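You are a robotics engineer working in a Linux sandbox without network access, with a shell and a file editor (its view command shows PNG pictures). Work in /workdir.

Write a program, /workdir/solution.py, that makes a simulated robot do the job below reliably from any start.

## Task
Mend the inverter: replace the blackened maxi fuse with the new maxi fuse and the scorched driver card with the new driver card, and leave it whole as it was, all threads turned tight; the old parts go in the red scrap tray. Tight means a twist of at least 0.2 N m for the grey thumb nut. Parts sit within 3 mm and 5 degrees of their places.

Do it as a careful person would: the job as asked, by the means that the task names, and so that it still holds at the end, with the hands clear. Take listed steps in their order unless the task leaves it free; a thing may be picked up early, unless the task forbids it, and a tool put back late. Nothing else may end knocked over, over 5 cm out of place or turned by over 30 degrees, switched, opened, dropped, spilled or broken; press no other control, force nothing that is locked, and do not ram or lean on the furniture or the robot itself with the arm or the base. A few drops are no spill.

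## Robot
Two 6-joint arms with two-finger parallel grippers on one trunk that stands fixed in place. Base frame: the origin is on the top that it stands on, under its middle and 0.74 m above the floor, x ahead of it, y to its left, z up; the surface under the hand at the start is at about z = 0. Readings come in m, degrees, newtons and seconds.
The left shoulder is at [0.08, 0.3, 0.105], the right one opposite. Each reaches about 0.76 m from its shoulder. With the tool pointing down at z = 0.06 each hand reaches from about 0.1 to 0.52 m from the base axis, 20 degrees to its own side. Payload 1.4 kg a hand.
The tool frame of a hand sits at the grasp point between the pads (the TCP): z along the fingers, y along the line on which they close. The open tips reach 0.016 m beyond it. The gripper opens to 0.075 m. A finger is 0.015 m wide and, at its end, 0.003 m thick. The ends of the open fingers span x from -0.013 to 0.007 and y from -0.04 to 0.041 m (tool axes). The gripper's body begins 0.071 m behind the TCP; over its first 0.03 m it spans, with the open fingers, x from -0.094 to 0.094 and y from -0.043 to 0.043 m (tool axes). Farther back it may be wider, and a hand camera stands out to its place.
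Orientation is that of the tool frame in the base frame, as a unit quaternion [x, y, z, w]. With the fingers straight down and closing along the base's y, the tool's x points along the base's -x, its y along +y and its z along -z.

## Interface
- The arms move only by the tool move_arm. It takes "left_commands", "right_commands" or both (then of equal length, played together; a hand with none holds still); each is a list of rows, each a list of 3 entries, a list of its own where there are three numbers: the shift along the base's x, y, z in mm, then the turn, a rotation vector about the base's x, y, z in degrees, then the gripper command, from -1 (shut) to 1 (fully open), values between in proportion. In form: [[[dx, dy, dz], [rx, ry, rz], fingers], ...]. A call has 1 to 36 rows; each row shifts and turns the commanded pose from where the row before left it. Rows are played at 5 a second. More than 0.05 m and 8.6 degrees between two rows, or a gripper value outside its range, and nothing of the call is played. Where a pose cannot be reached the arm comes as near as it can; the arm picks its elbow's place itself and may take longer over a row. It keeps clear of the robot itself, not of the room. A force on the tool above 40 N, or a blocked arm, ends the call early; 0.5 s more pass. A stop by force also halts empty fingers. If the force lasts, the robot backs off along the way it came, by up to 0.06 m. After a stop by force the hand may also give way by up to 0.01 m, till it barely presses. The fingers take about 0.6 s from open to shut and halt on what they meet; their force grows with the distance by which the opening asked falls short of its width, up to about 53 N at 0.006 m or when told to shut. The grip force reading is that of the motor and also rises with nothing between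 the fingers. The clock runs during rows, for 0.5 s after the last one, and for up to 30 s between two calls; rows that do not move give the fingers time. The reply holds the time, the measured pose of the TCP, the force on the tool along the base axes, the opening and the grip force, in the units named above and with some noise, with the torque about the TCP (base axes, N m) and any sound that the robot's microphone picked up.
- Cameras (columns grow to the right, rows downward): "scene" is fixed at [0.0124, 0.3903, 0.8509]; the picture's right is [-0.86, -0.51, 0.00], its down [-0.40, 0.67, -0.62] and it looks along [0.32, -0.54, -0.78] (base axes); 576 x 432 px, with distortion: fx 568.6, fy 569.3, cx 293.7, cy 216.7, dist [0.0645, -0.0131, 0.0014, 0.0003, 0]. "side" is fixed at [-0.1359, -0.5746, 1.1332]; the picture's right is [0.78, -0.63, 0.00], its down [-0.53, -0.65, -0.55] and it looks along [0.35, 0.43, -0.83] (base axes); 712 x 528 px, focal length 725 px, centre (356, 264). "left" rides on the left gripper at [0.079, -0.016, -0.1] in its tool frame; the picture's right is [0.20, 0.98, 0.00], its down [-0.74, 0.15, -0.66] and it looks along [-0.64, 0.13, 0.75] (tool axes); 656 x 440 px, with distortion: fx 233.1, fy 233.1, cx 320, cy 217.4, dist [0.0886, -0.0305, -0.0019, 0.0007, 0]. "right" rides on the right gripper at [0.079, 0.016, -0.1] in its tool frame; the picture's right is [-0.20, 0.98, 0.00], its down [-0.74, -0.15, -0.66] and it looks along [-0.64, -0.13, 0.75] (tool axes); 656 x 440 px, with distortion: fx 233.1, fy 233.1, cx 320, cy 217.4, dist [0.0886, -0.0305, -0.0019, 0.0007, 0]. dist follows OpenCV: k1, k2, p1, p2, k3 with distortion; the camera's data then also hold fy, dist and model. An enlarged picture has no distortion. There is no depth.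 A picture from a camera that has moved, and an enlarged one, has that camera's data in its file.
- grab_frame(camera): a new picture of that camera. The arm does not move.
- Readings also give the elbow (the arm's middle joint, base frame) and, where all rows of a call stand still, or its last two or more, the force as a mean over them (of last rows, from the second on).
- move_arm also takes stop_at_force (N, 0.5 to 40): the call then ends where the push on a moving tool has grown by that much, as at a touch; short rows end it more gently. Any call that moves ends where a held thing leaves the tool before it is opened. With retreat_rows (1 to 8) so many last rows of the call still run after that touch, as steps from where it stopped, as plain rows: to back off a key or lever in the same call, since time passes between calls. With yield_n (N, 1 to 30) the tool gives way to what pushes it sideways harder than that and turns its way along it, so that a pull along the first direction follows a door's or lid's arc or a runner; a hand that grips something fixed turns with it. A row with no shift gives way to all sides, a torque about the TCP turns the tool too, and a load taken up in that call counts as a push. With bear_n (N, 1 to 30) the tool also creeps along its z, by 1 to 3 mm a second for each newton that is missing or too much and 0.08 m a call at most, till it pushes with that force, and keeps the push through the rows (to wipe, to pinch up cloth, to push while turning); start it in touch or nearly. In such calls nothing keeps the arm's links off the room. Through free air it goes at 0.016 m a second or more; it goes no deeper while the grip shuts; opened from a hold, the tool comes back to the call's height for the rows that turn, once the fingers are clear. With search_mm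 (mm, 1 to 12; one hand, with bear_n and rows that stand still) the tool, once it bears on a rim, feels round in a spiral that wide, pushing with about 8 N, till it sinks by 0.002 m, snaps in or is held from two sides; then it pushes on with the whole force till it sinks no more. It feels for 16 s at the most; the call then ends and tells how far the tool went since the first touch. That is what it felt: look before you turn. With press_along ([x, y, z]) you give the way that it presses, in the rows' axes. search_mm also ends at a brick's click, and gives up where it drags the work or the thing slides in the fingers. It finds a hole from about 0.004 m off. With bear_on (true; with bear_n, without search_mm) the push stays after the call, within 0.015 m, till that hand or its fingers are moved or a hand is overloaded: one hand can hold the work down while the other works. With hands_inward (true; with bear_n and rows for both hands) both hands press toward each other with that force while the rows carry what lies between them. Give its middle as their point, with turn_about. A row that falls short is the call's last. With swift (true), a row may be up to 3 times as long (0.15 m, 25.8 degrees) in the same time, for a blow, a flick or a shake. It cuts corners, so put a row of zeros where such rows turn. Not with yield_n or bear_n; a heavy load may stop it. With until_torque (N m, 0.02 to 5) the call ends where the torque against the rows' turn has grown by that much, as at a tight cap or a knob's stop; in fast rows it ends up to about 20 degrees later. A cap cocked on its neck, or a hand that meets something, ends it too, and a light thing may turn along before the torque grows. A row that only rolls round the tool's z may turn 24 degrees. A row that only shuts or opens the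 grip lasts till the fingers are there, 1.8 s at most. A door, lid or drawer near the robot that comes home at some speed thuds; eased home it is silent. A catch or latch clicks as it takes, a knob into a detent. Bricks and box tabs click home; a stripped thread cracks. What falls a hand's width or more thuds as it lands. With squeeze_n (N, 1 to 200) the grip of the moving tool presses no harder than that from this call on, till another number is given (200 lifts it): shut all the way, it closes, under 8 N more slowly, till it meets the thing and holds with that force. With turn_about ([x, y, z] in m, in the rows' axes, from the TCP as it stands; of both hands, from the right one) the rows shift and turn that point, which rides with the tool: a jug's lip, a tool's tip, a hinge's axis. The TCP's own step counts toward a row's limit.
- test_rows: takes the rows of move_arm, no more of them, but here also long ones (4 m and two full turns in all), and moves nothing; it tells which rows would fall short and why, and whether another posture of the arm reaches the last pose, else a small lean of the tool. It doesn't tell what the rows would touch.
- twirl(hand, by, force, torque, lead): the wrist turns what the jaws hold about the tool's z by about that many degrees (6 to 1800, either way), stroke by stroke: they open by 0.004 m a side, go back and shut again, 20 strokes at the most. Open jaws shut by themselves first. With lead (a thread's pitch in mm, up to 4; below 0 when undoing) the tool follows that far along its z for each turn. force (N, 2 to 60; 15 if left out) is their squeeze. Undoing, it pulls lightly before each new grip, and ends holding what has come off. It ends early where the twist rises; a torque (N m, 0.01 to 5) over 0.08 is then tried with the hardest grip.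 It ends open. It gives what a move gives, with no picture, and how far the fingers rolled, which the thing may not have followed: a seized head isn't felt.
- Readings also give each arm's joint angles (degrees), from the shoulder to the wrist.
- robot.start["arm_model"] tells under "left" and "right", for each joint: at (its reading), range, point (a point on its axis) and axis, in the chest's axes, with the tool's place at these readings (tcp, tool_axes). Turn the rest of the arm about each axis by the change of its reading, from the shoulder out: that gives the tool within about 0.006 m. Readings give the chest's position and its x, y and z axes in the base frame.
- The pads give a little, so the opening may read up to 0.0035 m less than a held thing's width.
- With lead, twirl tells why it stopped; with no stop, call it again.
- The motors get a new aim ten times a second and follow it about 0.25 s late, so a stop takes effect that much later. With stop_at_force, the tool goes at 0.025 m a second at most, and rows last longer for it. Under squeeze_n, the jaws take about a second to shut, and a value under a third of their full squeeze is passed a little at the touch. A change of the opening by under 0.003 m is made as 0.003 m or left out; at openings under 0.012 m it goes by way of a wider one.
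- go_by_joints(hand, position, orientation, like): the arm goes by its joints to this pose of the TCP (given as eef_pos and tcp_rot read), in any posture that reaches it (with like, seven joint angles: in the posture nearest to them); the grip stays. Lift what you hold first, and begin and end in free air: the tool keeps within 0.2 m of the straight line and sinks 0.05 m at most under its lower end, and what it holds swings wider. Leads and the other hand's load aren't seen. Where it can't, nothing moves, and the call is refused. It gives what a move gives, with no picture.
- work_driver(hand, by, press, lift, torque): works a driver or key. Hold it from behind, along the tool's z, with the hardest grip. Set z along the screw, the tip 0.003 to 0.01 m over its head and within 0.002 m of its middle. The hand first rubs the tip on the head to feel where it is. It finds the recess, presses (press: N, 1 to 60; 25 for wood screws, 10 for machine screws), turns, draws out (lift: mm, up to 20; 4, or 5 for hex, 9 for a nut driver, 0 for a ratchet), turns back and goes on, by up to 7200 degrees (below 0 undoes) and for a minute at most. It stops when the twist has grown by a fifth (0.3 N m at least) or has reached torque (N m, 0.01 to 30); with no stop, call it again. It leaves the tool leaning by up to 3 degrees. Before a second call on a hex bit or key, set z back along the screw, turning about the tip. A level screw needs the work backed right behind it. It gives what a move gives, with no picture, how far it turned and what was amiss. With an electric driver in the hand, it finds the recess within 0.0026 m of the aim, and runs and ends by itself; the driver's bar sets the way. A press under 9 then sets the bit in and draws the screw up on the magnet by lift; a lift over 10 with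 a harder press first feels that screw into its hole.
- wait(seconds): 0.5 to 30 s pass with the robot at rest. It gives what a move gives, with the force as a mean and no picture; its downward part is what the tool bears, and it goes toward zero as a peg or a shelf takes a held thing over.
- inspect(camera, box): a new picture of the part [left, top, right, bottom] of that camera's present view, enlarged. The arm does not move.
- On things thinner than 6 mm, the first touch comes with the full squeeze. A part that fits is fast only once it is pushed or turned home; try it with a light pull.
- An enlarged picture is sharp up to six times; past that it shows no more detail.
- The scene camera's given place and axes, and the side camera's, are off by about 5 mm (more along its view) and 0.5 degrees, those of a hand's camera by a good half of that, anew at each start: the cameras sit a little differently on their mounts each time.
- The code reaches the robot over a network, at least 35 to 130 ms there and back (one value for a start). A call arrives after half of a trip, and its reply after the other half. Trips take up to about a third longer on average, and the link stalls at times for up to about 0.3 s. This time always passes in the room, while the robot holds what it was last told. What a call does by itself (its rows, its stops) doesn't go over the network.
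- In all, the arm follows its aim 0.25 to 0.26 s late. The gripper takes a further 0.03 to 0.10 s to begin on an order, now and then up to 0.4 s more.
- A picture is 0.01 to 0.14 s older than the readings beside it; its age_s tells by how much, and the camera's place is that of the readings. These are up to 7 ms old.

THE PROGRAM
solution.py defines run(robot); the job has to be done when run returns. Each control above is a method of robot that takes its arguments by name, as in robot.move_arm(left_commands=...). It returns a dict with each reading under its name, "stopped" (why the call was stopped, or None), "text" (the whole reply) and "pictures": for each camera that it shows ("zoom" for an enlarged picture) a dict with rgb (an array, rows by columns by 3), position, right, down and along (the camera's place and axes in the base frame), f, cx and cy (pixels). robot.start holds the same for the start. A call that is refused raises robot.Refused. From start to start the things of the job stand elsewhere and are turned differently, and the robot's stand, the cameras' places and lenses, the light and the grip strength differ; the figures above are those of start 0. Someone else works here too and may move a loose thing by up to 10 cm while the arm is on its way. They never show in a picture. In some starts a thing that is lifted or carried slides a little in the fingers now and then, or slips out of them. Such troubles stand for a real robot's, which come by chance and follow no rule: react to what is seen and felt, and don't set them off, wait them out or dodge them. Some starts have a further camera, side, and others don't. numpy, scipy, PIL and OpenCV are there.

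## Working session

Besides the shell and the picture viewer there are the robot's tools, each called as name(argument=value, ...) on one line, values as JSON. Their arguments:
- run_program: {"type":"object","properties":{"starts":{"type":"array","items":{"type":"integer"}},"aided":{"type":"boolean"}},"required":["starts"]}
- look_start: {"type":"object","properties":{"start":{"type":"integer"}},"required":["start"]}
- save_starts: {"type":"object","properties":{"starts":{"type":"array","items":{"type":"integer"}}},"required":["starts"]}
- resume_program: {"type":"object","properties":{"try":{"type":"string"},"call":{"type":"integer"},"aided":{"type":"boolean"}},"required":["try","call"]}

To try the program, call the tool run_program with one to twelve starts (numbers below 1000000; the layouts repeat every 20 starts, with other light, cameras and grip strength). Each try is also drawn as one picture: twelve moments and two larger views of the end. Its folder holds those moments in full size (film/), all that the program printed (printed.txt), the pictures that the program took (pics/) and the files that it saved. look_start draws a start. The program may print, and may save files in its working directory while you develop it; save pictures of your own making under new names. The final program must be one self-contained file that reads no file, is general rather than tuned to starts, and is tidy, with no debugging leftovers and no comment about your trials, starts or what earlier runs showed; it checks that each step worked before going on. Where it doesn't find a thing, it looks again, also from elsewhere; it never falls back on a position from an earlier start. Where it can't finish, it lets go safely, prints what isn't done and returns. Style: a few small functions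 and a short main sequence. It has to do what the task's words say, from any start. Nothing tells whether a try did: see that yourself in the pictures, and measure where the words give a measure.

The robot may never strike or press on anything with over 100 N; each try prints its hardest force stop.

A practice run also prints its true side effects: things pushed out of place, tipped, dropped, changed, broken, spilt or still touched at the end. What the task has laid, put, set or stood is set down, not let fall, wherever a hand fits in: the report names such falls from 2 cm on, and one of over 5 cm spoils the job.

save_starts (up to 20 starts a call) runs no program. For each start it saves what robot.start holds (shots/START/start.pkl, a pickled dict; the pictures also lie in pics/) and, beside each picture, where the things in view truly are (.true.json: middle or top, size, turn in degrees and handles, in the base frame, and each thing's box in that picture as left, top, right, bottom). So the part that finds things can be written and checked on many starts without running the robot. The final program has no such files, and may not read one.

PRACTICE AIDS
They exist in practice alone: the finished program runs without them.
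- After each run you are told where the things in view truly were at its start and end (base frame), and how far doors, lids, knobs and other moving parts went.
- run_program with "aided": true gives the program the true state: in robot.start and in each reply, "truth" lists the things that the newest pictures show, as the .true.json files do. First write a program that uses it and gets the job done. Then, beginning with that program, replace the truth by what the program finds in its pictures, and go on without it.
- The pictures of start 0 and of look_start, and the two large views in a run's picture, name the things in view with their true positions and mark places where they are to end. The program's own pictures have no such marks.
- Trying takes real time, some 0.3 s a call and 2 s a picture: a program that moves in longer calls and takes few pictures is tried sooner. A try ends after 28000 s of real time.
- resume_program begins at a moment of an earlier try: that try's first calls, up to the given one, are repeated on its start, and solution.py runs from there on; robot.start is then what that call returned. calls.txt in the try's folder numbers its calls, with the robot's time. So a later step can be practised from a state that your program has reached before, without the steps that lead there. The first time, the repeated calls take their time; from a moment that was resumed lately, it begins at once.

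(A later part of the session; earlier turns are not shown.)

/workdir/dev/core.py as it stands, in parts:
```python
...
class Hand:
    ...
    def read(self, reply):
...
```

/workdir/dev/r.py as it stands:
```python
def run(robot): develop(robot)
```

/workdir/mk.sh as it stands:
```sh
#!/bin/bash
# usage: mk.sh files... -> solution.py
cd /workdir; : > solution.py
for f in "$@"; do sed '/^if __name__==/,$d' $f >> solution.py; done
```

run_program(starts=[208,209,210,211,212,213,214,215,216,217,218,219])

```text
start 208: the program ran to its end; ended at 2070 s after 1419 calls; force stops 0; side effects: none; picture: runs/040_start208/film.png
truly, at the start (base frame, m): inverter guard middle [0.275, 0.1, 0.069], turned -90.0 degrees; inverter cover middle [0.275, 0.1, 0.067], turned -90.0 degrees; new maxi fuse middle [0.153, -0.056, 0.01], turned 14.0 degrees; new driver card middle [0.018, -0.137, 0.004], turned -44.0 degrees; grey thumb nut middle [0.224, 0.186, 0.088], turned -90.0 degrees; grey thumb nut middle [0.326, 0.186, 0.088], turned -90.0 degrees; grey thumb nut middle [0.223, 0.014, 0.088], turned -90.0 degrees; grey thumb nut middle [0.326, 0.014, 0.088], turned -90.0 degrees; inv scrap top [0.295, -0.104, 0.012], turned 142.0 degrees; repair kit board middle [0.325, 0.1, 0.011], turned -90.0 degrees; inverter chassis middle [0.275, 0.106, 0.048], turned -90.0 degrees; red scrap tray middle [0.295, -0.104, 0.021], turned 142.0 degrees; inverter leaflet middle [0.593, 0.1, 0.133], turned -90.0 degrees
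truly, at the end (base frame, m): inverter guard middle [0.275, 0.1, 0.069], turned -90.0 degrees; inverter cover middle [0.275, 0.1, 0.067], turned -90.0 degrees; new maxi fuse middle [0.251, 0.13, 0.038], turned -90.0 degrees; new driver card middle [0.253, 0.076, 0.041], turned -90.0 degrees; grey thumb nut middle [0.224, 0.186, 0.088], turned -26.0 degrees; grey thumb nut middle [0.327, 0.186, 0.088], turned -53.0 degrees; grey thumb nut middle [0.223, 0.013, 0.088], turned -65.0 degrees; grey thumb nut middle [0.326, 0.013, 0.088], turned 161.0 degrees; blackened maxi fuse middle [0.267, -0.092, 0.017], turned -66.0 degrees; scorched driver card middle [0.319, -0.129, 0.016], turned -164.0 degrees; inv scrap top [0.295, -0.104, 0.012], turned 142.0 degrees; red scrap tray middle [0.295, -0.104, 0.021], turned 142.0 degrees; inverter chassis middle [0.275, 0.106, 0.048], turned -90.0 degrees; repair kit board middle [0.325, 0.1, 0.011], turned -90.0 degrees
Trouble: the right arm was stopped on its way.
Trouble: the right arm was stopped on its way.
Trouble: the left arm was stopped on its way.
Trouble: the left arm was stopped on its way.
The inverter is mended.

start 209: the program ran to its end; ended at 1519 s after 1059 calls; force stops 1, the hardest at 40 N; side effects: inv base was pushed out of place; picture: runs/040_start209/film.png
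truly, at the start (base frame, m): inverter guard middle [0.325, 0.1, 0.069], turned -90.0 degrees; inverter cover middle [0.325, 0.1, 0.067], turned -90.0 degrees; new maxi fuse middle [0.076, -0.03, 0.005], turned 4.0 degrees; new driver card middle [0.211, -0.163, 0.012], turned 99.0 degrees; grey thumb nut middle [0.274, 0.186, 0.088], turned -90.0 degrees; grey thumb nut middle [0.376, 0.186, 0.088], turned -90.0 degrees; grey thumb nut middle [0.273, 0.014, 0.088], turned -90.0 degrees; grey thumb nut middle [0.376, 0.014, 0.088], turned -90.0 degrees; inv scrap top [0.383, -0.087, 0.012], turned -41.0 degrees; inverter chassis middle [0.325, 0.106, 0.048], turned -90.0 degrees; repair kit board middle [0.375, 0.1, 0.011], turned -90.0 degrees; red scrap tray middle [0.383, -0.087, 0.021], turned -41.0 degrees; inverter leaflet middle [0.643, 0.1, 0.133], turned -90.0 degrees
truly, at the end (base frame, m): inverter guard middle [0.412, 0.099, 0.072], turned -44.0 degrees; inverter cover middle [0.412, 0.099, 0.07], turned -44.0 degrees; new maxi fuse middle [0.076, -0.03, 0.005], turned 4.0 degrees; new driver card middle [0.211, -0.163, 0.011], turned 99.0 degrees; grey thumb nut middle [0.447, 0.186, 0.017], turned -105.0 degrees; grey thumb nut middle [0.483, 0.158, 0.017], turned -123.0 degrees; grey thumb nut middle [0.439, 0.002, 0.093], turned 85.0 degrees; grey thumb nut middle [0.51, 0.076, 0.088], turned -34.0 degrees; inv scrap top [0.385, -0.089, 0.012], turned -42.0 degrees; red scrap tray middle [0.385, -0.089, 0.021], turned -42.0 degrees; inverter chassis middle [0.407, 0.105, 0.051], turned -44.0 degrees; repair kit board middle [0.375, 0.1, 0.011], turned -90.0 degrees
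Trouble: the left arm was stopped on its way.
Trouble: the left arm was stopped on its way.
Trouble: the left arm was stopped on its way.
Trouble: the nut has slipped from the fingers.
Trouble: the fingers have missed a nut.
Trouble: the nut is not to be seen.
Trouble: the nut is not to be seen.
Trouble: the nut is not to be seen.
Trouble: the nut is not to be seen.
Trouble: the nut is not to be seen.
Trouble: the nut is not to be seen.
Trouble: the nut is not to be seen.
Not done: take a nut off, take the cover off, take the guard off, scrap the old fuse, fit the new fuse, scrap the old card, fit the new card, put the guard back, put the cover back, screw a nut on, screw a nut on, screw a nut on, screw a nut on.

start 210: the program ran to its end; ended at 2048 s after 1346 calls; force stops 0; side effects: none; picture: runs/040_start210/film.png
truly, at the start (base frame, m): inverter guard middle [0.325, 0.05, 0.069], turned -90.0 degrees; inverter cover middle [0.325, 0.05, 0.067], turned -90.0 degrees; new maxi fuse middle [0.287, -0.137, 0.013], turned -5.0 degrees; new driver card middle [0.19, -0.225, 0.008], turned 127.0 degrees; grey thumb nut middle [0.273, 0.136, 0.088], turned -90.0 degrees; grey thumb nut middle [0.376, 0.136, 0.088], turned -90.0 degrees; grey thumb nut middle [0.273, -0.036, 0.088], turned -90.0 degrees; grey thumb nut middle [0.376, -0.036, 0.088], turned -90.0 degrees; inv scrap top [0.381, -0.144, 0.012], turned -128.0 degrees; red scrap tray middle [0.381, -0.144, 0.021], turned -128.0 degrees; inverter chassis middle [0.325, 0.057, 0.048], turned -90.0 degrees; repair kit board middle [0.375, 0.05, 0.011], turned -90.0 degrees; inverter leaflet middle [0.643, 0.05, 0.133], turned -90.0 degrees
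truly, at the end (base frame, m): inverter guard middle [0.325, 0.05, 0.069], turned -90.0 degrees; inverter cover middle [0.325, 0.05, 0.067], turned -90.0 degrees; new maxi fuse middle [0.301, 0.079, 0.038], turned -90.0 degrees; new driver card middle [0.303, 0.026, 0.041], turned -90.0 degrees; grey thumb nut middle [0.274, 0.136, 0.088], turned -41.0 degrees; grey thumb nut middle [0.377, 0.136, 0.088], turned -38.0 degrees; grey thumb nut middle [0.274, -0.037, 0.088], turned -45.0 degrees; grey thumb nut middle [0.377, -0.037, 0.088], turned -99.0 degrees; blackened maxi fuse middle [0.411, -0.117, 0.017], turned -78.0 degrees; scorched driver card middle [0.367, -0.175, 0.016], turned -173.0 degrees; inv scrap top [0.381, -0.144, 0.012], turned -128.0 degrees; inverter chassis middle [0.325, 0.056, 0.048], turned -90.0 degrees; red scrap tray middle [0.381, -0.144, 0.021], turned -128.0 degrees; repair kit board middle [0.375, 0.05, 0.011], turned -90.0 degrees
The inverter is mended.

start 211: the program ran to its end; ended at 1830 s after 1221 calls; force stops 0; side effects: none; picture: runs/040_start211/film.png
truly, at the start (base frame, m): inverter guard middle [0.325, 0.05, 0.069], turned -90.0 degrees; inverter cover middle [0.325, 0.05, 0.067], turned -90.0 degrees; new maxi fuse middle [0.292, -0.115, 0.013], turned -19.0 degrees; new driver card middle [0.232, -0.176, 0.013], turned -116.0 degrees; grey thumb nut middle [0.274, 0.136, 0.088], turned -90.0 degrees; grey thumb nut middle [0.376, 0.136, 0.088], turned -90.0 degrees; grey thumb nut middle [0.274, -0.036, 0.088], turned -90.0 degrees; grey thumb nut middle [0.376, -0.036, 0.088], turned -90.0 degrees; inv scrap top [0.408, -0.125, 0.012], turned 22.0 degrees; red scrap tray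 middle [0.408, -0.125, 0.021], turned 22.0 degrees; inverter chassis middle [0.325, 0.056, 0.048], turned -90.0 degrees; repair kit board middle [0.375, 0.05, 0.011], turned -90.0 degrees; inverter leaflet middle [0.643, 0.05, 0.133], turned -90.0 degrees
truly, at the end (base frame, m): inverter guard middle [0.325, 0.05, 0.069], turned -90.0 degrees; inverter cover middle [0.325, 0.05, 0.067], turned -90.0 degrees; new maxi fuse middle [0.301, 0.079, 0.038], turned -90.0 degrees; new driver card middle [0.303, 0.026, 0.041], turned -90.0 degrees; grey thumb nut middle [0.274, 0.136, 0.088], turned -16.0 degrees; grey thumb nut middle [0.377, 0.136, 0.088], turned -108.0 degrees; grey thumb nut middle [0.273, -0.037, 0.088], turned -43.0 degrees; grey thumb nut middle [0.376, -0.037, 0.088], turned -56.0 degrees; blackened maxi fuse middle [0.373, -0.152, 0.017], turned -20.0 degrees; scorched driver card middle [0.433, -0.127, 0.016], turned -171.0 degrees; inv scrap top [0.407, -0.128, 0.012], turned 24.0 degrees; inverter chassis middle [0.325, 0.056, 0.048], turned -90.0 degrees; red scrap tray middle [0.407, -0.128, 0.021], turned 24.0 degrees; repair kit board middle [0.375, 0.05, 0.011], turned -90.0 degrees
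The inverter is mended.

start 212: the program ran to its end; ended at 1781 s after 1189 calls; force stops 0; side effects: none; picture: runs/040_start212/film.png
truly, at the start (base frame, m): inverter guard middle [0.325, 0.0, 0.069], turned -90.0 degrees; inverter cover middle [0.325, 0.0, 0.067], turned -90.0 degrees; new maxi fuse middle [0.219, -0.121, 0.013], turned -131.0 degrees; new driver card middle [0.282, -0.303, 0.012], turned 90.0 degrees; grey thumb nut middle [0.274, 0.086, 0.088], turned -90.0 degrees; grey thumb nut middle [0.376, 0.086, 0.088], turned -90.0 degrees; grey thumb nut middle [0.273, -0.086, 0.088], turned -90.0 degrees; grey thumb nut middle [0.376, -0.086, 0.088], turned -90.0 degrees; inv scrap top [0.357, -0.215, 0.012], turned -90.0 degrees; red scrap tray middle [0.357, -0.215, 0.021], turned -90.0 degrees; inverter chassis middle [0.325, 0.006, 0.048], turned -90.0 degrees; repair kit board middle [0.375, 0.0, 0.011], turned -90.0 degrees; inverter leaflet middle [0.643, 0.0, 0.133], turned -90.0 degrees
truly, at the end (base frame, m): inverter guard middle [0.325, 0.0, 0.069], turned -90.0 degrees; inverter cover middle [0.325, 0.0, 0.067], turned -90.0 degrees; new maxi fuse middle [0.301, 0.029, 0.038], turned -90.0 degrees; new driver card middle [0.303, -0.024, 0.041], turned -90.0 degrees; grey thumb nut middle [0.274, 0.086, 0.088], turned -76.0 degrees; grey thumb nut middle [0.377, 0.086, 0.088], turned -73.0 degrees; grey thumb nut middle [0.273, -0.087, 0.088], turned -53.0 degrees; grey thumb nut middle [0.376, -0.087, 0.088], turned -70.0 degrees; blackened maxi fuse middle [0.347, -0.253, 0.017], turned -5.0 degrees; scorched driver card middle [0.356, -0.2, 0.016], turned -178.0 degrees; inv scrap top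 [0.357, -0.215, 0.012], turned -90.0 degrees; red scrap tray middle [0.357, -0.215, 0.021], turned -90.0 degrees; inverter chassis middle [0.325, 0.006, 0.048], turned -90.0 degrees; repair kit board middle [0.375, 0.0, 0.011], turned -90.0 degrees
Trouble: the right arm was stopped on its way.
The inverter is mended.

start 213: the program ran to its end; ended at 1118 s after 728 calls; force stops 0; side effects: none; picture: runs/040_start213/film.png
truly, at the start (base frame, m): inverter guard middle [0.325, 0.0, 0.069], turned -90.0 degrees; inverter cover middle [0.325, 0.0, 0.067], turned -90.0 degrees; new maxi fuse middle [0.141, -0.161, 0.005], turned -22.0 degrees; new driver card middle [0.199, -0.272, 0.008], turned -100.0 degrees; grey thumb nut middle [0.274, 0.086, 0.088], turned -90.0 degrees; grey thumb nut middle [0.376, 0.086, 0.088], turned -90.0 degrees; grey thumb nut middle [0.273, -0.086, 0.088], turned -90.0 degrees; grey thumb nut middle [0.376, -0.086, 0.088], turned -90.0 degrees; inv scrap top [0.367, -0.193, 0.012], turned 152.0 degrees; red scrap tray middle [0.367, -0.193, 0.021], turned 152.0 degrees; inverter chassis middle [0.325, 0.006, 0.048], turned -90.0 degrees; repair kit board middle [0.375, 0.0, 0.011], turned -90.0 degrees; inverter leaflet middle [0.643, 0.0, 0.133], turned -90.0 degrees
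truly, at the end (base frame, m): inverter guard middle [0.46, 0.245, 0.022], turned -90.0 degrees; inverter cover middle [0.31, 0.246, 0.045], turned -90.0 degrees; new maxi fuse middle [0.301, 0.03, 0.037], turned -90.0 degrees; new driver card middle [0.147, -0.348, 0.004], turned -83.0 degrees; grey thumb nut middle [0.44, 0.086, 0.017], turned -108.0 degrees; grey thumb nut middle [0.476, 0.055, 0.017], turned -176.0 degrees; grey thumb nut middle [0.443, -0.083, 0.017], turned -140.0 degrees; grey thumb nut middle [0.444, -0.026, 0.017], turned -115.0 degrees; blackened maxi fuse middle [0.397, -0.202, 0.017], turned -112.0 degrees; scorched driver card middle [0.347, -0.191, 0.016], turned -177.0 degrees; inv scrap top [0.367, -0.193, 0.012], turned 152.0 degrees; red scrap tray middle [0.367, -0.193, 0.021], turned 152.0 degrees; inverter chassis middle [0.325, 0.006, 0.048], turned -90.0 degrees; repair kit board middle [0.375, 0.0, 0.011], turned -90.0 degrees
Trouble: the fingers have missed the new card.
Trouble: the right hand has no room.
Trouble: the right hand has no room.
Trouble: the right hand has no room.
Trouble: the right hand has no room.
Trouble: the right hand has no room.
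Trouble: the right hand has no room.
Trouble: the right hand has no room.
Not done: fit the new card, put the guard back, put the cover back, screw a nut on, screw a nut on, screw a nut on, screw a nut on.

start 214: the program ran to its end; ended at 1857 s after 1224 calls; force stops 0; side effects: none; picture: runs/040_start214/film.png
truly, at the start (base frame, m): inverter guard middle [0.275, 0.1, 0.069], turned -90.0 degrees; inverter cover middle [0.275, 0.1, 0.067], turned -90.0 degrees; new maxi fuse middle [0.168, -0.057, 0.013], turned -101.0 degrees; new driver card middle [0.263, -0.146, 0.012], turned -111.0 degrees; grey thumb nut middle [0.224, 0.186, 0.088], turned -90.0 degrees; grey thumb nut middle [0.326, 0.186, 0.088], turned -90.0 degrees; grey thumb nut middle [0.223, 0.014, 0.088], turned -90.0 degrees; grey thumb nut middle [0.326, 0.014, 0.088], turned -90.0 degrees; inv scrap top [0.355, -0.102, 0.012], turned -177.0 degrees; red scrap tray middle [0.355, -0.102, 0.021], turned -177.0 degrees; repair kit board middle [0.325, 0.1, 0.011], turned -90.0 degrees; inverter chassis middle [0.275, 0.106, 0.048], turned -90.0 degrees; inverter leaflet middle [0.593, 0.1, 0.133], turned -90.0 degrees
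truly, at the end (base frame, m): inverter guard middle [0.275, 0.1, 0.069], turned -90.0 degrees; inverter cover middle [0.275, 0.1, 0.067], turned -90.0 degrees; new maxi fuse middle [0.251, 0.13, 0.038], turned -90.0 degrees; new driver card middle [0.253, 0.076, 0.041], turned -90.0 degrees; grey thumb nut middle [0.223, 0.186, 0.088], turned -29.0 degrees; grey thumb nut middle [0.326, 0.186, 0.088], turned -38.0 degrees; grey thumb nut middle [0.224, 0.013, 0.088], turned -68.0 degrees; grey thumb nut middle [0.327, 0.013, 0.088], turned -126.0 degrees; blackened maxi fuse middle [0.313, -0.11, 0.017], turned -68.0 degrees; scorched driver card middle [0.386, -0.11, 0.016], turned -168.0 degrees; inv scrap top [0.355, -0.102, 0.012], turned -177.0 degrees; red scrap tray middle [0.355, -0.102, 0.021], turned -177.0 degrees; inverter chassis middle [0.275, 0.106, 0.048], turned -90.0 degrees; repair kit board middle [0.325, 0.1, 0.011], turned -90.0 degrees; inverter leaflet middle [0.593, 0.1, 0.133], turned -90.0 degrees
Trouble: the old fuse has slipped from the fingers.
The inverter is mended.

start 215: the program ran to its end; ended at 1844 s after 1207 calls; force stops 0; side effects: none; picture: runs/040_start215/film.png
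truly, at the start (base frame, m): inverter guard middle [0.325, 0.05, 0.069], turned -90.0 degrees; inverter cover middle [0.325, 0.05, 0.067], turned -90.0 degrees; new maxi fuse middle [0.185, -0.15, 0.005], turned 87.0 degrees; new driver card middle [0.225, -0.198, 0.012], turned 87.0 degrees; grey thumb nut middle [0.274, 0.136, 0.088], turned -90.0 degrees; grey thumb nut middle [0.376, 0.136, 0.088], turned -90.0 degrees; grey thumb nut middle [0.273, -0.036, 0.088], turned -90.0 degrees; grey thumb nut middle [0.376, -0.036, 0.088], turned -90.0 degrees; inv scrap top [0.373, -0.132, 0.012], turned -165.0 degrees; red scrap tray middle [0.373, -0.132, 0.021], turned -165.0 degrees; inverter chassis middle [0.325, 0.056, 0.048], turned -90.0 degrees; repair kit board middle [0.375, 0.05, 0.011], turned -90.0 degrees; inverter leaflet middle [0.643, 0.05, 0.133], turned -90.0 degrees
truly, at the end (base frame, m): inverter guard middle [0.326, 0.05, 0.069], turned -90.0 degrees; inverter cover middle [0.325, 0.05, 0.067], turned -90.0 degrees; new maxi fuse middle [0.301, 0.079, 0.038], turned -90.0 degrees; new driver card middle [0.303, 0.025, 0.041], turned -90.0 degrees; grey thumb nut middle [0.274, 0.136, 0.088], turned -68.0 degrees; grey thumb nut middle [0.377, 0.136, 0.088], turned -118.0 degrees; grey thumb nut middle [0.274, -0.037, 0.088], turned -50.0 degrees; grey thumb nut middle [0.377, -0.037, 0.088], turned 17.0 degrees; blackened maxi fuse middle [0.412, -0.119, 0.017], turned -62.0 degrees; scorched driver card middle [0.337, -0.131, 0.016], turned -131.0 degrees; inv scrap top [0.373, -0.132, 0.012], turned -165.0 degrees; inverter chassis middle [0.325, 0.056, 0.048], turned -90.0 degrees; red scrap tray middle [0.373, -0.132, 0.021],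 turned -165.0 degrees; repair kit board middle [0.375, 0.05, 0.011], turned -90.0 degrees
The inverter is mended.

start 216: the program ran to its end; ended at 2078 s after 1429 calls; force stops 0; side effects: none; picture: runs/040_start216/film.png
truly, at the start (base frame, m): inverter guard middle [0.325, 0.05, 0.069], turned -90.0 degrees; inverter cover middle [0.325, 0.05, 0.067], turned -90.0 degrees; new maxi fuse middle [0.233, -0.125, 0.013], turned -112.0 degrees; new driver card middle [0.261, -0.286, 0.012], turned -164.0 degrees; grey thumb nut middle [0.274, 0.136, 0.088], turned -90.0 degrees; grey thumb nut middle [0.376, 0.136, 0.088], turned -90.0 degrees; grey thumb nut middle [0.273, -0.036, 0.088], turned -90.0 degrees; grey thumb nut middle [0.376, -0.036, 0.088], turned -90.0 degrees; inv scrap top [0.413, -0.146, 0.012], turned 146.0 degrees; red scrap tray middle [0.413, -0.146, 0.021], turned 146.0 degrees; inverter chassis middle [0.325, 0.056, 0.048], turned -90.0 degrees; repair kit board middle [0.375, 0.05, 0.011], turned -90.0 degrees; inverter leaflet middle [0.643, 0.05, 0.133], turned -90.0 degrees
truly, at the end (base frame, m): inverter guard middle [0.325, 0.05, 0.069], turned -90.0 degrees; inverter cover middle [0.325, 0.05, 0.067], turned -90.0 degrees; grey thumb nut middle [0.274, 0.136, 0.088], turned -42.0 degrees; grey thumb nut middle [0.377, 0.136, 0.088], turned -148.0 degrees; grey thumb nut middle [0.273, -0.037, 0.088], turned -41.0 degrees; grey thumb nut middle [0.376, -0.037, 0.088], turned -97.0 degrees; blackened maxi fuse middle [0.402, -0.13, 0.017], turned -75.0 degrees; scorched driver card middle [0.436, -0.169, 0.016], turned -178.0 degrees; inv scrap top [0.413, -0.146, 0.012], turned 146.0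 degrees; inverter chassis middle [0.325, 0.056, 0.048], turned -90.0 degrees; red scrap tray middle [0.413, -0.146, 0.021], turned 146.0 degrees; repair kit board middle [0.375, 0.05, 0.011], turned -90.0 degrees
The inverter is mended.

start 217: the program ran to its end; ended at 1613 s after 1234 calls; force stops 0; side effects: none; picture: runs/040_start217/film.png
truly, at the start (base frame, m): inverter guard middle [0.325, 0.05, 0.069], turned -90.0 degrees; inverter cover middle [0.325, 0.05, 0.067], turned -90.0 degrees; new maxi fuse middle [0.162, -0.167, 0.005], turned 125.0 degrees; new driver card middle [0.235, -0.26, 0.012], turned -115.0 degrees; grey thumb nut middle [0.274, 0.136, 0.088], turned -90.0 degrees; grey thumb nut middle [0.376, 0.136, 0.088], turned -90.0 degrees; grey thumb nut middle [0.273, -0.036, 0.088], turned -90.0 degrees; grey thumb nut middle [0.376, -0.036, 0.088], turned -90.0 degrees; inv scrap top [0.372, -0.139, 0.012], turned 143.0 degrees; red scrap tray middle [0.372, -0.139, 0.021], turned 143.0 degrees; inverter chassis middle [0.325, 0.056, 0.048], turned -90.0 degrees; repair kit board middle [0.375, 0.05, 0.011], turned -90.0 degrees; inverter leaflet middle [0.647, 0.057, 0.133], turned -90.0 degrees
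truly, at the end (base frame, m): inverter guard middle [0.464, 0.295, 0.022], turned -89.0 degrees; inverter cover middle [0.308, 0.294, 0.045], turned -90.0 degrees; new maxi fuse middle [0.162, -0.167, 0.005], turned 125.0 degrees; new driver card middle [0.235, -0.26, 0.012], turned -115.0 degrees; grey thumb nut middle [0.441, 0.134, 0.017], turned -124.0 degrees; grey thumb nut middle [0.471, 0.107, 0.017], turned -139.0 degrees; grey thumb nut middle [0.443, -0.035, 0.017], turned -136.0 degrees; grey thumb nut middle [0.47, -0.009, 0.017], turned 173.0 degrees; blackened maxi fuse middle [0.302, 0.079, 0.045], turned -90.0 degrees; scorched driver card middle [0.303, 0.026, 0.041], turned -90.0 degrees; inv scrap top [0.372, -0.139, 0.012], turned 143.0 degrees; red scrap tray middle [0.372, -0.139, 0.021], turned 143.0 degrees; inverter chassis middle [0.325, 0.057, 0.048], turned -90.0 degrees; repair kit board middle [0.375, 0.05, 0.011], turned -90.0 degrees
Trouble: the old fuse has slipped from the fingers.
Trouble: the old fuse is not to be seen.
Trouble: the old fuse is not to be seen.
Trouble: the old fuse is not to be seen.
Trouble: the old fuse is not to be seen.
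Trouble: the old fuse is not to be seen.
Trouble: the old fuse is not to be seen.
Trouble: the old fuse is not to be seen.
Not done: scrap the old fuse, fit the new fuse, scrap the old card, fit the new card, put the guard back, put the cover back, screw a nut on, screw a nut on, screw a nut on, screw a nut on.

start 218: the program ran to its end; ended at 2094 s after 1349 calls; force stops 0; side effects: none; picture: runs/040_start218/film.png
truly, at the start (base frame, m): inverter guard middle [0.325, 0.05, 0.069], turned -90.0 degrees; inverter cover middle [0.325, 0.05, 0.067], turned -90.0 degrees; new maxi fuse middle [0.194, -0.133, 0.007], turned -116.0 degrees; new driver card middle [0.229, -0.237, 0.012], turned 57.0 degrees; grey thumb nut middle [0.274, 0.136, 0.088], turned -90.0 degrees; grey thumb nut middle [0.376, 0.136, 0.088], turned -90.0 degrees; grey thumb nut middle [0.273, -0.036, 0.088], turned -90.0 degrees; grey thumb nut middle [0.376, -0.036, 0.088], turned -90.0 degrees; inv scrap top [0.357, -0.165, 0.012], turned -90.0 degrees; red scrap tray middle [0.357, -0.165, 0.021], turned -90.0 degrees; inverter chassis middle [0.325, 0.056, 0.048], turned -90.0 degrees; repair kit board middle [0.375, 0.05, 0.011], turned -90.0 degrees; inverter leaflet middle [0.643, 0.05, 0.133], turned -90.0 degrees
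truly, at the end (base frame, m): inverter guard middle [0.325, 0.05, 0.069], turned -90.0 degrees; inverter cover middle [0.325, 0.049, 0.067], turned -90.0 degrees; new maxi fuse middle [0.301, 0.08, 0.037], turned -90.0 degrees; grey thumb nut middle [0.274, 0.136, 0.088], turned -24.0 degrees; grey thumb nut middle [0.377, 0.136, 0.088], turned -59.0 degrees; grey thumb nut middle [0.273, -0.037, 0.088], turned -28.0 degrees; grey thumb nut middle [0.376, -0.037, 0.088], turned -62.0 degrees; blackened maxi fuse middle [0.37, -0.189, 0.017], turned -75.0 degrees; scorched driver card middle [0.358, -0.152, 0.016], turned -172.0 degrees; inv scrap top [0.357, -0.165, 0.012], turned -90.0 degrees; red scrap tray middle [0.357, -0.165, 0.021], turned -90.0 degrees; inverter chassis middle [0.325, 0.056, 0.048], turned -90.0 degrees; repair kit board middle [0.375, 0.05, 0.011], turned -90.0 degrees
The inverter is mended.

start 219: the program ran to its end; ended at 2098 s after 1355 calls; force stops 0; side effects: none; picture: runs/040_start219/film.png
truly, at the start (base frame, m): inverter guard middle [0.275, 0.0, 0.069], turned -90.0 degrees; inverter cover middle [0.275, 0.0, 0.067], turned -90.0 degrees; new maxi fuse middle [0.064, -0.123, 0.005], turned 30.0 degrees; new driver card middle [0.16, -0.229, 0.012], turned -122.0 degrees; grey thumb nut middle [0.224, 0.086, 0.088], turned -90.0 degrees; grey thumb nut middle [0.326, 0.086, 0.088], turned -90.0 degrees; grey thumb nut middle [0.223, -0.086, 0.088], turned -90.0 degrees; grey thumb nut middle [0.326, -0.086, 0.088], turned -90.0 degrees; inv scrap top [0.338, -0.172, 0.012], turned -178.0 degrees; red scrap tray middle [0.338, -0.172, 0.021], turned -178.0 degrees; repair kit board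 middle [0.325, 0.0, 0.011], turned -90.0 degrees; inverter chassis middle [0.275, 0.006, 0.048], turned -90.0 degrees; inverter leaflet middle [0.593, 0.0, 0.133], turned -90.0 degrees
truly, at the end (base frame, m): inverter guard middle [0.276, 0.0, 0.069], turned -90.0 degrees; inverter cover middle [0.276, 0.0, 0.067], turned -90.0 degrees; new maxi fuse middle [0.251, 0.029, 0.038], turned -90.0 degrees; new driver card middle [0.253, -0.024, 0.041], turned -90.0 degrees; grey thumb nut middle [0.224, 0.086, 0.088], turned -63.0 degrees; grey thumb nut middle [0.327, 0.086, 0.088], turned -51.0 degrees; grey thumb nut middle [0.224, -0.087, 0.088], turned -46.0 degrees; grey thumb nut middle [0.327, -0.087, 0.088], turned -45.0 degrees; scorched driver card middle [0.363, -0.18, 0.016], turned -175.0 degrees; inv scrap top [0.338, -0.172, 0.012], turned -178.0 degrees; inverter chassis middle [0.275, 0.006, 0.048], turned -90.0 degrees; red scrap tray middle [0.338, -0.172, 0.021], turned -178.0 degrees; repair kit board middle [0.325, 0.0, 0.011], turned -90.0 degrees; inverter leaflet middle [0.593, 0.0, 0.133], turned -90.0 degrees
Trouble: the right arm was stopped on its way.
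Trouble: the right arm was stopped on its way.
The inverter is mended.
```

```bash
cd /workdir; ls runs/040_start209 runs/040_start209/pics | head -20; ls runs/040_start209/pics | wc -l; head -5 runs/040_start209/calls.txt | cut -c1-300; grep -n -iE "stop|reach|force" runs/040_start209/calls.txt | head -20 | cut -c1-250
```

```text
runs/040_start209:
calls.txt
film
film.png
pics
printed.txt
solution.py

runs/040_start209/pics:
000_left.json
000_left.png
000_right.json
000_right.png
000_scene.json
000_scene.png
000_side.json
000_side.png
001_scene.json
001_scene.png
002_side.json
718
1 0.1 s grab_frame
2 0.6 s grab_frame
3 1.9 s move_arm
4 3.7 s move_arm
5 4.9 s move_arm
```

View /workdir/runs/040_start209/film.png

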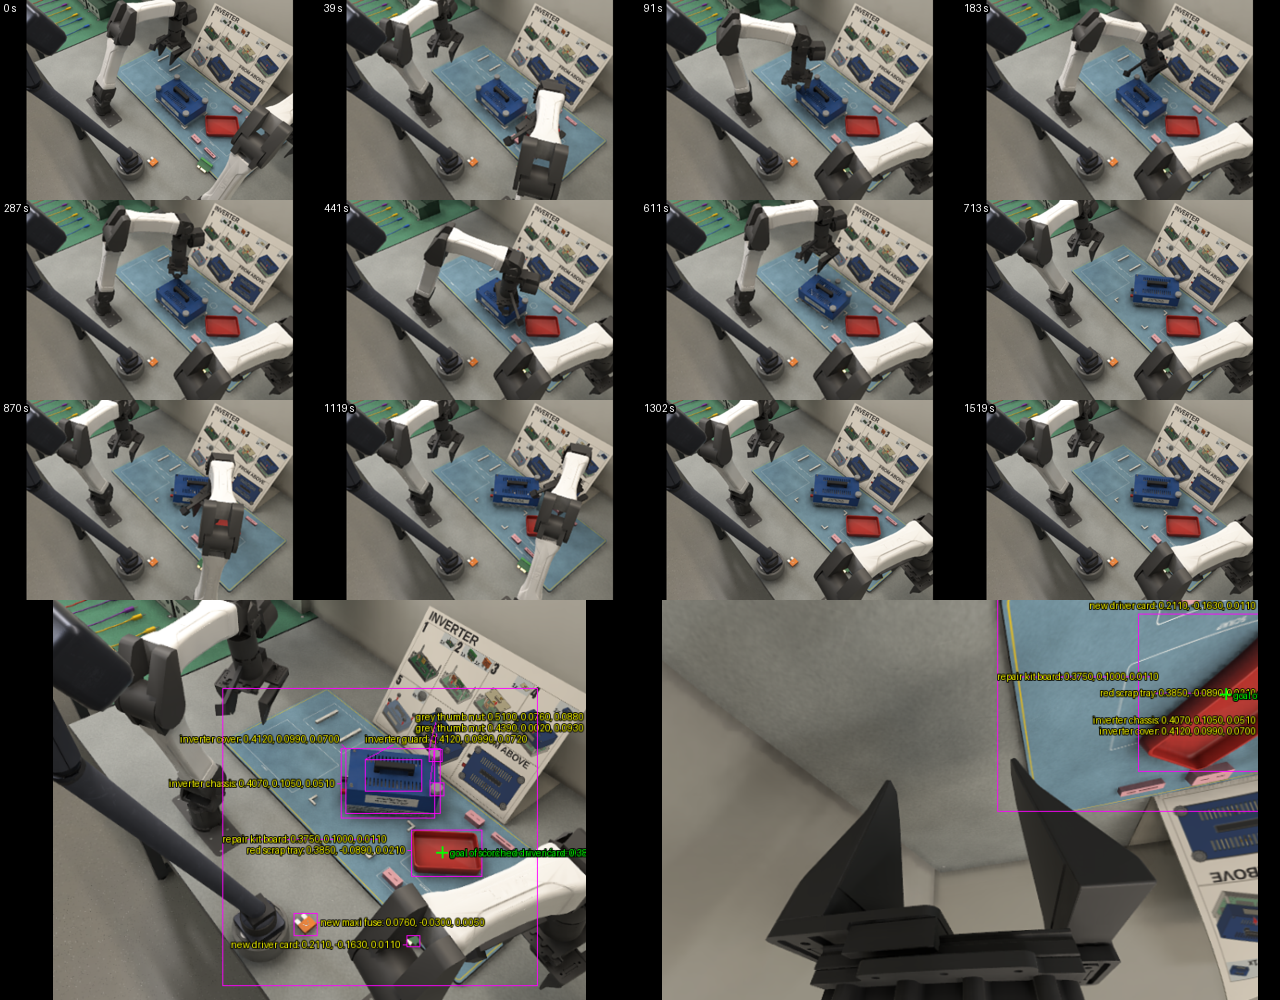

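```bash
cd /workdir && ./mk.sh dev/core.py dev/things.py dev/job.py dev/dbg.py dev/r.py && python3 -c "import ast;ast.parse(open('solution.py').read())"
```

```text
(no output)
```

run_program(starts=[209,213,217,208], aided=true)

```text
start 209: the program ran to its end; ended at 1938 s after 1286 calls; force stops 0; side effects: none; picture: runs/041_start209/film.png
truly, at the start (base frame, m): inverter guard middle [0.325, 0.1, 0.069], turned -90.0 degrees; inverter cover middle [0.325, 0.1, 0.067], turned -90.0 degrees; new maxi fuse middle [0.076, -0.03, 0.005], turned 4.0 degrees; new driver card middle [0.211, -0.163, 0.012], turned 99.0 degrees; grey thumb nut middle [0.274, 0.186, 0.088], turned -90.0 degrees; grey thumb nut middle [0.376, 0.186, 0.088], turned -90.0 degrees; grey thumb nut middle [0.273, 0.014, 0.088], turned -90.0 degrees; grey thumb nut middle [0.376, 0.014, 0.088], turned -90.0 degrees; inv scrap top [0.383, -0.087, 0.012], turned -41.0 degrees; inverter chassis middle [0.325, 0.106, 0.048], turned -90.0 degrees; repair kit board middle [0.375, 0.1, 0.011], turned -90.0 degrees; red scrap tray middle [0.383, -0.087, 0.021], turned -41.0 degrees; inverter leaflet middle [0.643, 0.1, 0.133], turned -90.0 degrees
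truly, at the end (base frame, m): inverter guard middle [0.325, 0.101, 0.069], turned -90.0 degrees; inverter cover middle [0.325, 0.1, 0.067], turned -90.0 degrees; new maxi fuse middle [0.301, 0.13, 0.038], turned -90.0 degrees; new driver card middle [0.303, 0.076, 0.041], turned -90.0 degrees; grey thumb nut middle [0.273, 0.186, 0.088], turned -44.0 degrees; grey thumb nut middle [0.376, 0.186, 0.088], turned -49.0 degrees; grey thumb nut middle [0.274, 0.013, 0.088], turned -61.0 degrees; grey thumb nut middle [0.377, 0.013, 0.088], turned 28.0 degrees; blackened maxi fuse middle [0.346, -0.079, 0.017], turned -56.0 degrees; scorched driver card middle [0.406, -0.114, 0.016], turned -169.0 degrees; inv scrap top [0.383, -0.087, 0.012], turned -41.0 degrees; red scrap tray middle [0.383, -0.087, 0.021], turned -41.0 degrees; inverter chassis middle [0.325, 0.106, 0.048], turned -90.0 degrees; repair kit board middle [0.375, 0.1, 0.011], turned -90.0 degrees
done 1286 1938.3 cpu 63

start 213: the program ran to its end; ended at 2048 s after 1307 calls; force stops 0; side effects: none; picture: runs/041_start213/film.png
truly, at the start (base frame, m): inverter guard middle [0.325, 0.0, 0.069], turned -90.0 degrees; inverter cover middle [0.325, 0.0, 0.067], turned -90.0 degrees; new maxi fuse middle [0.141, -0.161, 0.005], turned -22.0 degrees; new driver card middle [0.199, -0.272, 0.008], turned -100.0 degrees; grey thumb nut middle [0.274, 0.086, 0.088], turned -90.0 degrees; grey thumb nut middle [0.376, 0.086, 0.088], turned -90.0 degrees; grey thumb nut middle [0.273, -0.086, 0.088], turned -90.0 degrees; grey thumb nut middle [0.376, -0.086, 0.088], turned -90.0 degrees; inv scrap top [0.367, -0.193, 0.012], turned 152.0 degrees; red scrap tray middle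 [0.367, -0.193, 0.021], turned 152.0 degrees; inverter chassis middle [0.325, 0.006, 0.048], turned -90.0 degrees; repair kit board middle [0.375, 0.0, 0.011], turned -90.0 degrees; inverter leaflet middle [0.643, 0.0, 0.133], turned -90.0 degrees
truly, at the end (base frame, m): inverter guard middle [0.325, -0.001, 0.069], turned -90.0 degrees; inverter cover middle [0.325, 0.0, 0.067], turned -90.0 degrees; new maxi fuse middle [0.301, 0.03, 0.038], turned -90.0 degrees; new driver card middle [0.303, -0.024, 0.041], turned -90.0 degrees; grey thumb nut middle [0.274, 0.086, 0.088], turned -46.0 degrees; grey thumb nut middle [0.377, 0.086, 0.088], turned -147.0 degrees; grey thumb nut middle [0.274, -0.087, 0.088], turned -53.0 degrees; grey thumb nut middle [0.377, -0.087, 0.088], turned -50.0 degrees; blackened maxi fuse middle [0.401, -0.206, 0.017], turned -113.0 degrees; inv scrap top [0.367, -0.193, 0.012], turned 152.0 degrees; red scrap tray middle [0.367, -0.193, 0.021], turned 152.0 degrees; inverter chassis middle [0.325, 0.006, 0.048], turned -90.0 degrees; repair kit board middle [0.375, 0.0, 0.011], turned -90.0 degrees
done 1307 2047.7 cpu 62

start 217: the program ran to its end; ended at 2000 s after 1271 calls; force stops 1, the hardest at 40 N; side effects: none; picture: runs/041_start217/film.png
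truly, at the start (base frame, m): inverter guard middle [0.325, 0.05, 0.069], turned -90.0 degrees; inverter cover middle [0.325, 0.05, 0.067], turned -90.0 degrees; new maxi fuse middle [0.162, -0.167, 0.005], turned 125.0 degrees; new driver card middle [0.235, -0.26, 0.012], turned -115.0 degrees; grey thumb nut middle [0.274, 0.136, 0.088], turned -90.0 degrees; grey thumb nut middle [0.376, 0.136, 0.088], turned -90.0 degrees; grey thumb nut middle [0.273, -0.036, 0.088], turned -90.0 degrees; grey thumb nut middle [0.376, -0.036, 0.088], turned -90.0 degrees; inv scrap top [0.372, -0.139, 0.012], turned 143.0 degrees; red scrap tray middle [0.372, -0.139, 0.021], turned 143.0 degrees; inverter chassis middle [0.325, 0.056, 0.048], turned -90.0 degrees; repair kit board middle [0.375, 0.05, 0.011], turned -90.0 degrees; inverter leaflet middle [0.647, 0.057, 0.133], turned -90.0 degrees
truly, at the end (base frame, m): inverter guard middle [0.325, 0.05, 0.069], turned -90.0 degrees; inverter cover middle [0.325, 0.05, 0.067], turned -90.0 degrees; new maxi fuse middle [0.301, 0.08, 0.038], turned -90.0 degrees; new driver card middle [0.303, 0.026, 0.041], turned -90.0 degrees; grey thumb nut middle [0.274, 0.136, 0.088], turned -122.0 degrees; grey thumb nut middle [0.377, 0.136, 0.088], turned -47.0 degrees; grey thumb nut middle [0.274, -0.037, 0.088], turned -44.0 degrees; grey thumb nut middle [0.377, -0.037, 0.088], turned -97.0 degrees; blackened maxi fuse middle [0.346, -0.14, 0.017], turned -36.0 degrees; scorched driver card middle [0.391, -0.152, 0.016], turned -137.0 degrees; inv scrap top [0.372, -0.139, 0.012], turned 143.0 degrees; red scrap tray middle [0.372, -0.139, 0.021], turned 143.0 degrees; inverter chassis middle [0.325, 0.056, 0.048],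 turned -90.0 degrees; repair kit board middle [0.375, 0.05, 0.011], turned -90.0 degrees
done 1271 1999.6 cpu 60

start 208: the program ran to its end; ended at 1898 s after 1260 calls; force stops 0; side effects: none; picture: runs/041_start208/film.png
truly, at the start (base frame, m): inverter guard middle [0.275, 0.1, 0.069], turned -90.0 degrees; inverter cover middle [0.275, 0.1, 0.067], turned -90.0 degrees; new maxi fuse middle [0.153, -0.056, 0.01], turned 14.0 degrees; new driver card middle [0.018, -0.137, 0.004], turned -44.0 degrees; grey thumb nut middle [0.224, 0.186, 0.088], turned -90.0 degrees; grey thumb nut middle [0.326, 0.186, 0.088], turned -90.0 degrees; grey thumb nut middle [0.223, 0.014, 0.088], turned -90.0 degrees; grey thumb nut middle [0.326, 0.014, 0.088], turned -90.0 degrees; inv scrap top [0.295, -0.104, 0.012], turned 142.0 degrees; repair kit board middle [0.325, 0.1, 0.011], turned -90.0 degrees; inverter chassis middle [0.275, 0.106, 0.048], turned -90.0 degrees; red scrap tray middle [0.295, -0.104, 0.021], turned 142.0 degrees; inverter leaflet middle [0.593, 0.1, 0.133], turned -90.0 degrees
truly, at the end (base frame, m): inverter guard middle [0.275, 0.099, 0.069], turned -90.0 degrees; inverter cover middle [0.275, 0.1, 0.067], turned -90.0 degrees; new maxi fuse middle [0.251, 0.13, 0.037], turned -90.0 degrees; new driver card middle [0.253, 0.076, 0.041], turned -90.0 degrees; grey thumb nut middle [0.224, 0.186, 0.088], turned -26.0 degrees; grey thumb nut middle [0.327, 0.186, 0.088], turned -58.0 degrees; grey thumb nut middle [0.223, 0.013, 0.088], turned -67.0 degrees; grey thumb nut middle [0.326, 0.013, 0.088], turned -106.0 degrees; blackened maxi fuse middle [0.26, -0.096, 0.017], turned -69.0 degrees; scorched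 driver card middle [0.315, -0.125, 0.016], turned -164.0 degrees; inv scrap top [0.295, -0.104, 0.012], turned 142.0 degrees; red scrap tray middle [0.295, -0.104, 0.021], turned 142.0 degrees; inverter chassis middle [0.275, 0.106, 0.048], turned -90.0 degrees; repair kit board middle [0.325, 0.1, 0.011], turned -90.0 degrees; inverter leaflet middle [0.593, 0.1, 0.133], turned -90.0 degrees
11 628 Trouble: the right arm was stopped on its way.
11 642 Trouble: the right arm was stopped on its way.
11 665 Trouble: the left arm was stopped on its way.
done 1260 1897.7 cpu 71
```

```bash
cd /workdir; export PYTHONPATH=$PYTHONPATH:/workdir/dev; cat runs/040_start209/pics/100_*.json 2>/dev/null | head -c 700; echo; ls runs/040_start209/pics/*.png | sed 's/.*\///' | tr '\n' ' ' | cut -c1-2500; echo; grep -n go_by runs/040_start209/calls.txt | head; grep -n go_by runs/040_start217/calls.txt | head -3; grep -n go_by runs/040_start213/calls.txt | head -5; grep -n -B3 -A12 "!!.*force" runs/041_start217/trace.txt | cut -c1-170 | head -40
```

```text
000_left.png 000_right.png 000_scene.png 000_side.png 001_scene.png 002_side.png 008_zoom.png 010_zoom.png 012_zoom.png 014_left.png 015_left.png 021_zoom.png 023_zoom.png 025_zoom.png 028_right.png 029_right.png 030_right.png 034_right.png 035_zoom.png 037_right.png 038_left.png 040_scene.png 042_right.png 043_zoom.png 044_right.png 048_right.png 049_zoom.png 055_left.png 057_left.png 060_left.png 1002_right.png 1003_zoom.png 1008_left.png 1009_zoom.png 1014_right.png 1015_right.png 1018_left.png 1019_zoom.png 1022_left.png 1023_zoom.png 1026_left.png 1027_zoom.png 1031_left.png 1032_zoom.png 1033_left.png 1035_left.png 1036_zoom.png 1038_left.png 1039_zoom.png 1040_right.png 1044_right.png 1045_zoom.png 1049_right.png 1050_zoom.png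 1053_scene.png 1054_side.png 1057_left.png 1058_zoom.png 1062_left.png 1063_zoom.png 1067_right.png 1068_right.png 1071_left.png 1072_zoom.png 1074_left.png 1075_left.png 1077_left.png 1078_zoom.png 1081_right.png 1082_right.png 1085_right.png 1086_zoom.png 1090_left.png 1091_left.png 1095_right.png 1096_zoom.png 1100_right.png 1101_zoom.png 1107_left.png 1108_zoom.png 1112_right.png 1113_right.png 1116_left.png 1117_zoom.png 151_left.png 152_zoom.png 160_left.png 163_left.png 165_left.png 246_left.png 247_zoom.png 257_left.png 259_left.png 261_left.png 354_left.png 355_zoom.png 370_left.png 371_zoom.png 386_left.png 387_zoom.png 408_right.png 409_zoom.png 410_right.png 416_left.png 417_zoom.png 422_right.png 423_zoom.png 427_right.png 428_zoom.png 429_left.png 434_left.png 435_zoom.png 439_left.png 440_zoom.png 442_scene.png 443_side.png 446_left.png 447_zoom.png 450_left.png 451_zoom.png 454_left.png 455_zoom.png 463_left.png 464_zoom.png 478_left.png 480_left.png 482_left.png 499_left.png 500_zoom.png 501_left.png 503_left.png 504_zoom.png 506_left.png 507_zoom.png 508_right.png 512_right.png 513_zoom.png 517_right.png 518_zoom.png 521_scene.png 524_left.png 525_zoom.png 526_side.png 530_left.png 531_zoom.png 535_right.png 536_right.png 539_left.png 540_zoom.png 542_left.png 543_left.png 545_left.png 546_zoom.png 549_right.png 550_right.png 554_right.png 555_zoom.png 559_left.png 560_left.png 564_right.png 565_zoom.png 570_left.png 571_zoom.png 575_right.png 576_right.png 580_left.png 581_zoom.png 585_left.png 586_zoom.png 587_left.png 589_left.png 590_zoom.png 592_left.png 593_zoom.png 594_right.png 598_right.png 599_zoom.png 603_right.png 604_zoom.png 607_scene.png 608_side.png 611_left.png 612_zoom.png 616_left.png 617_z

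321:321 501.8 s go_by_joints
322:322 502.6 s go_by_joints
323:323 503.4 s go_by_joints
336:336 524.7 s go_by_joints
337:337 525.5 s go_by_joints
338:338 526.2 s go_by_joints
351:351 549.5 s go_by_joints
352:352 550.3 s go_by_joints
353:353 551.1 s go_by_joints
355:355 554.8 s go_by_joints
471:471 763.6 s go_by_joints
472:472 764.4 s go_by_joints
475:475 767.5 s go_by_joints
486:486 776.5 s go_by_joints
633:633 985.2 s go_by_joints
663:663 1024.5 s go_by_joints
664:664 1025.3 s go_by_joints
679:679 1044.4 s go_by_joints
474-650 seen new card 0.86 [-147.1 -181.7   23.7  115.8    0.   137.3] change [ 0.   0.3 -0.2] [-0.   0.1  0. ]
475-650 settle True r p[-156.3 -181.5   36.7] e[ 0.1 -0.7  0.1][-0.3  0.3  0.1] F [-1.7  0.7  2.5] lag [-0.   0.7  0.8 -0.9  0.7 -0.4] w 49.0 59.3
476-651 glide r p[-156.7 -182.3   24.4] e[-0.3 -1.5  6.8][-0.6  0.4 -0.1] F [-0.3 -1.2 12. ] lag [ 0.6  1.1  2.1 -3.1  0.8  0.8] w 49.0 58.9
477:652 !! move_arm stopped in row 1 (right hand): the force on the tool passed its limit at 40 N (the readings are from after the stop); the commanded pose is now the me
478-653 jaws 67 r p[-157.1 -183.3   19.3] F [ 1.3 -0.5  0.2] lag [-0.  0.  0. -0. -0. -0.] w 66.9 0.0
479-654 glide r p[-155.3 -180.4  136.8] e[ 1.9  2.9 -1.2][ 0.6 -0.3  0.1] F [ 0.3 -3.1 -2.5] lag [-0.2  0.7 -0.9  1.5  0.  -0.4] w 66.9 0.1
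480-chose gap 6.0 cost 0.0 64.0 yaw -0 pitch 35 [-160.7 -182.5   18.1] (np.float64(49.6),)
481-656 travel r p[-163.4 -181.4   47.9] e[-2.6  1.1 -0.2][0.2 0.3 0.1] F [-1.5 -1.4  2. ] lag [-0.2  0.7  0.7 -0.8  0.9 -0.1] w 64.0 0.0
482-657 fix r 14 [ 1.4 -0.   1.2  0.1  0.1 -0.1]
483-658 seen new card 0.79 [-148.2 -181.2   11.2  115.7   -0.9  137.3] change [-0.7  1.5  3.6] [ 0.1  0.2 -0.4]
484-659 glide r p[-163.3 -182.1   38.8] e[-1.8 -1.1 -0.9][-0.3  0.4  0.1] F [-1.2  0.6  2.9] lag [-0.5  0.7  0.6 -0.8  1.   0.5] w 64.0 0.0
485-663 settle True r p[-161.8 -181.    39.4] e[-0.4  0.  -0.3][ 0.4  0.2 -0.8] F [-2.4  1.6  2.8] lag [-0.5  0.6  0.4 -0.4  0.4 -0.2] w 64.0 0.0
486-664 glide r p[-161.6 -179.9   22.1] e[-0.1  1.1  0.4][-0.   0.2 -0. ] F [ 0.3 -1.4  2.2] lag [ 0.4  0.3  0.9 -0.7  0.9 -0.6] w 64.0 0.0
487-665 jaws 0 r p[-161.4 -180.3   21.8] F [-0.4  0.   3.8] lag [ 0.3  0.2  0.9 -0.7  0.7 -0.4] w 49.0 59.1
488-666 glide r p[-161.2 -181.5   51.6] e[ 0.2 -1.2 -0.2][-0.1 -0.   0.2] F [-0.6  0.9 -4.1] lag [-0.3 -0.2 -1.4  0.6  0.4 -0.2] w 49.0 59.2
489-==== mark 666 hand_over t=1041
```

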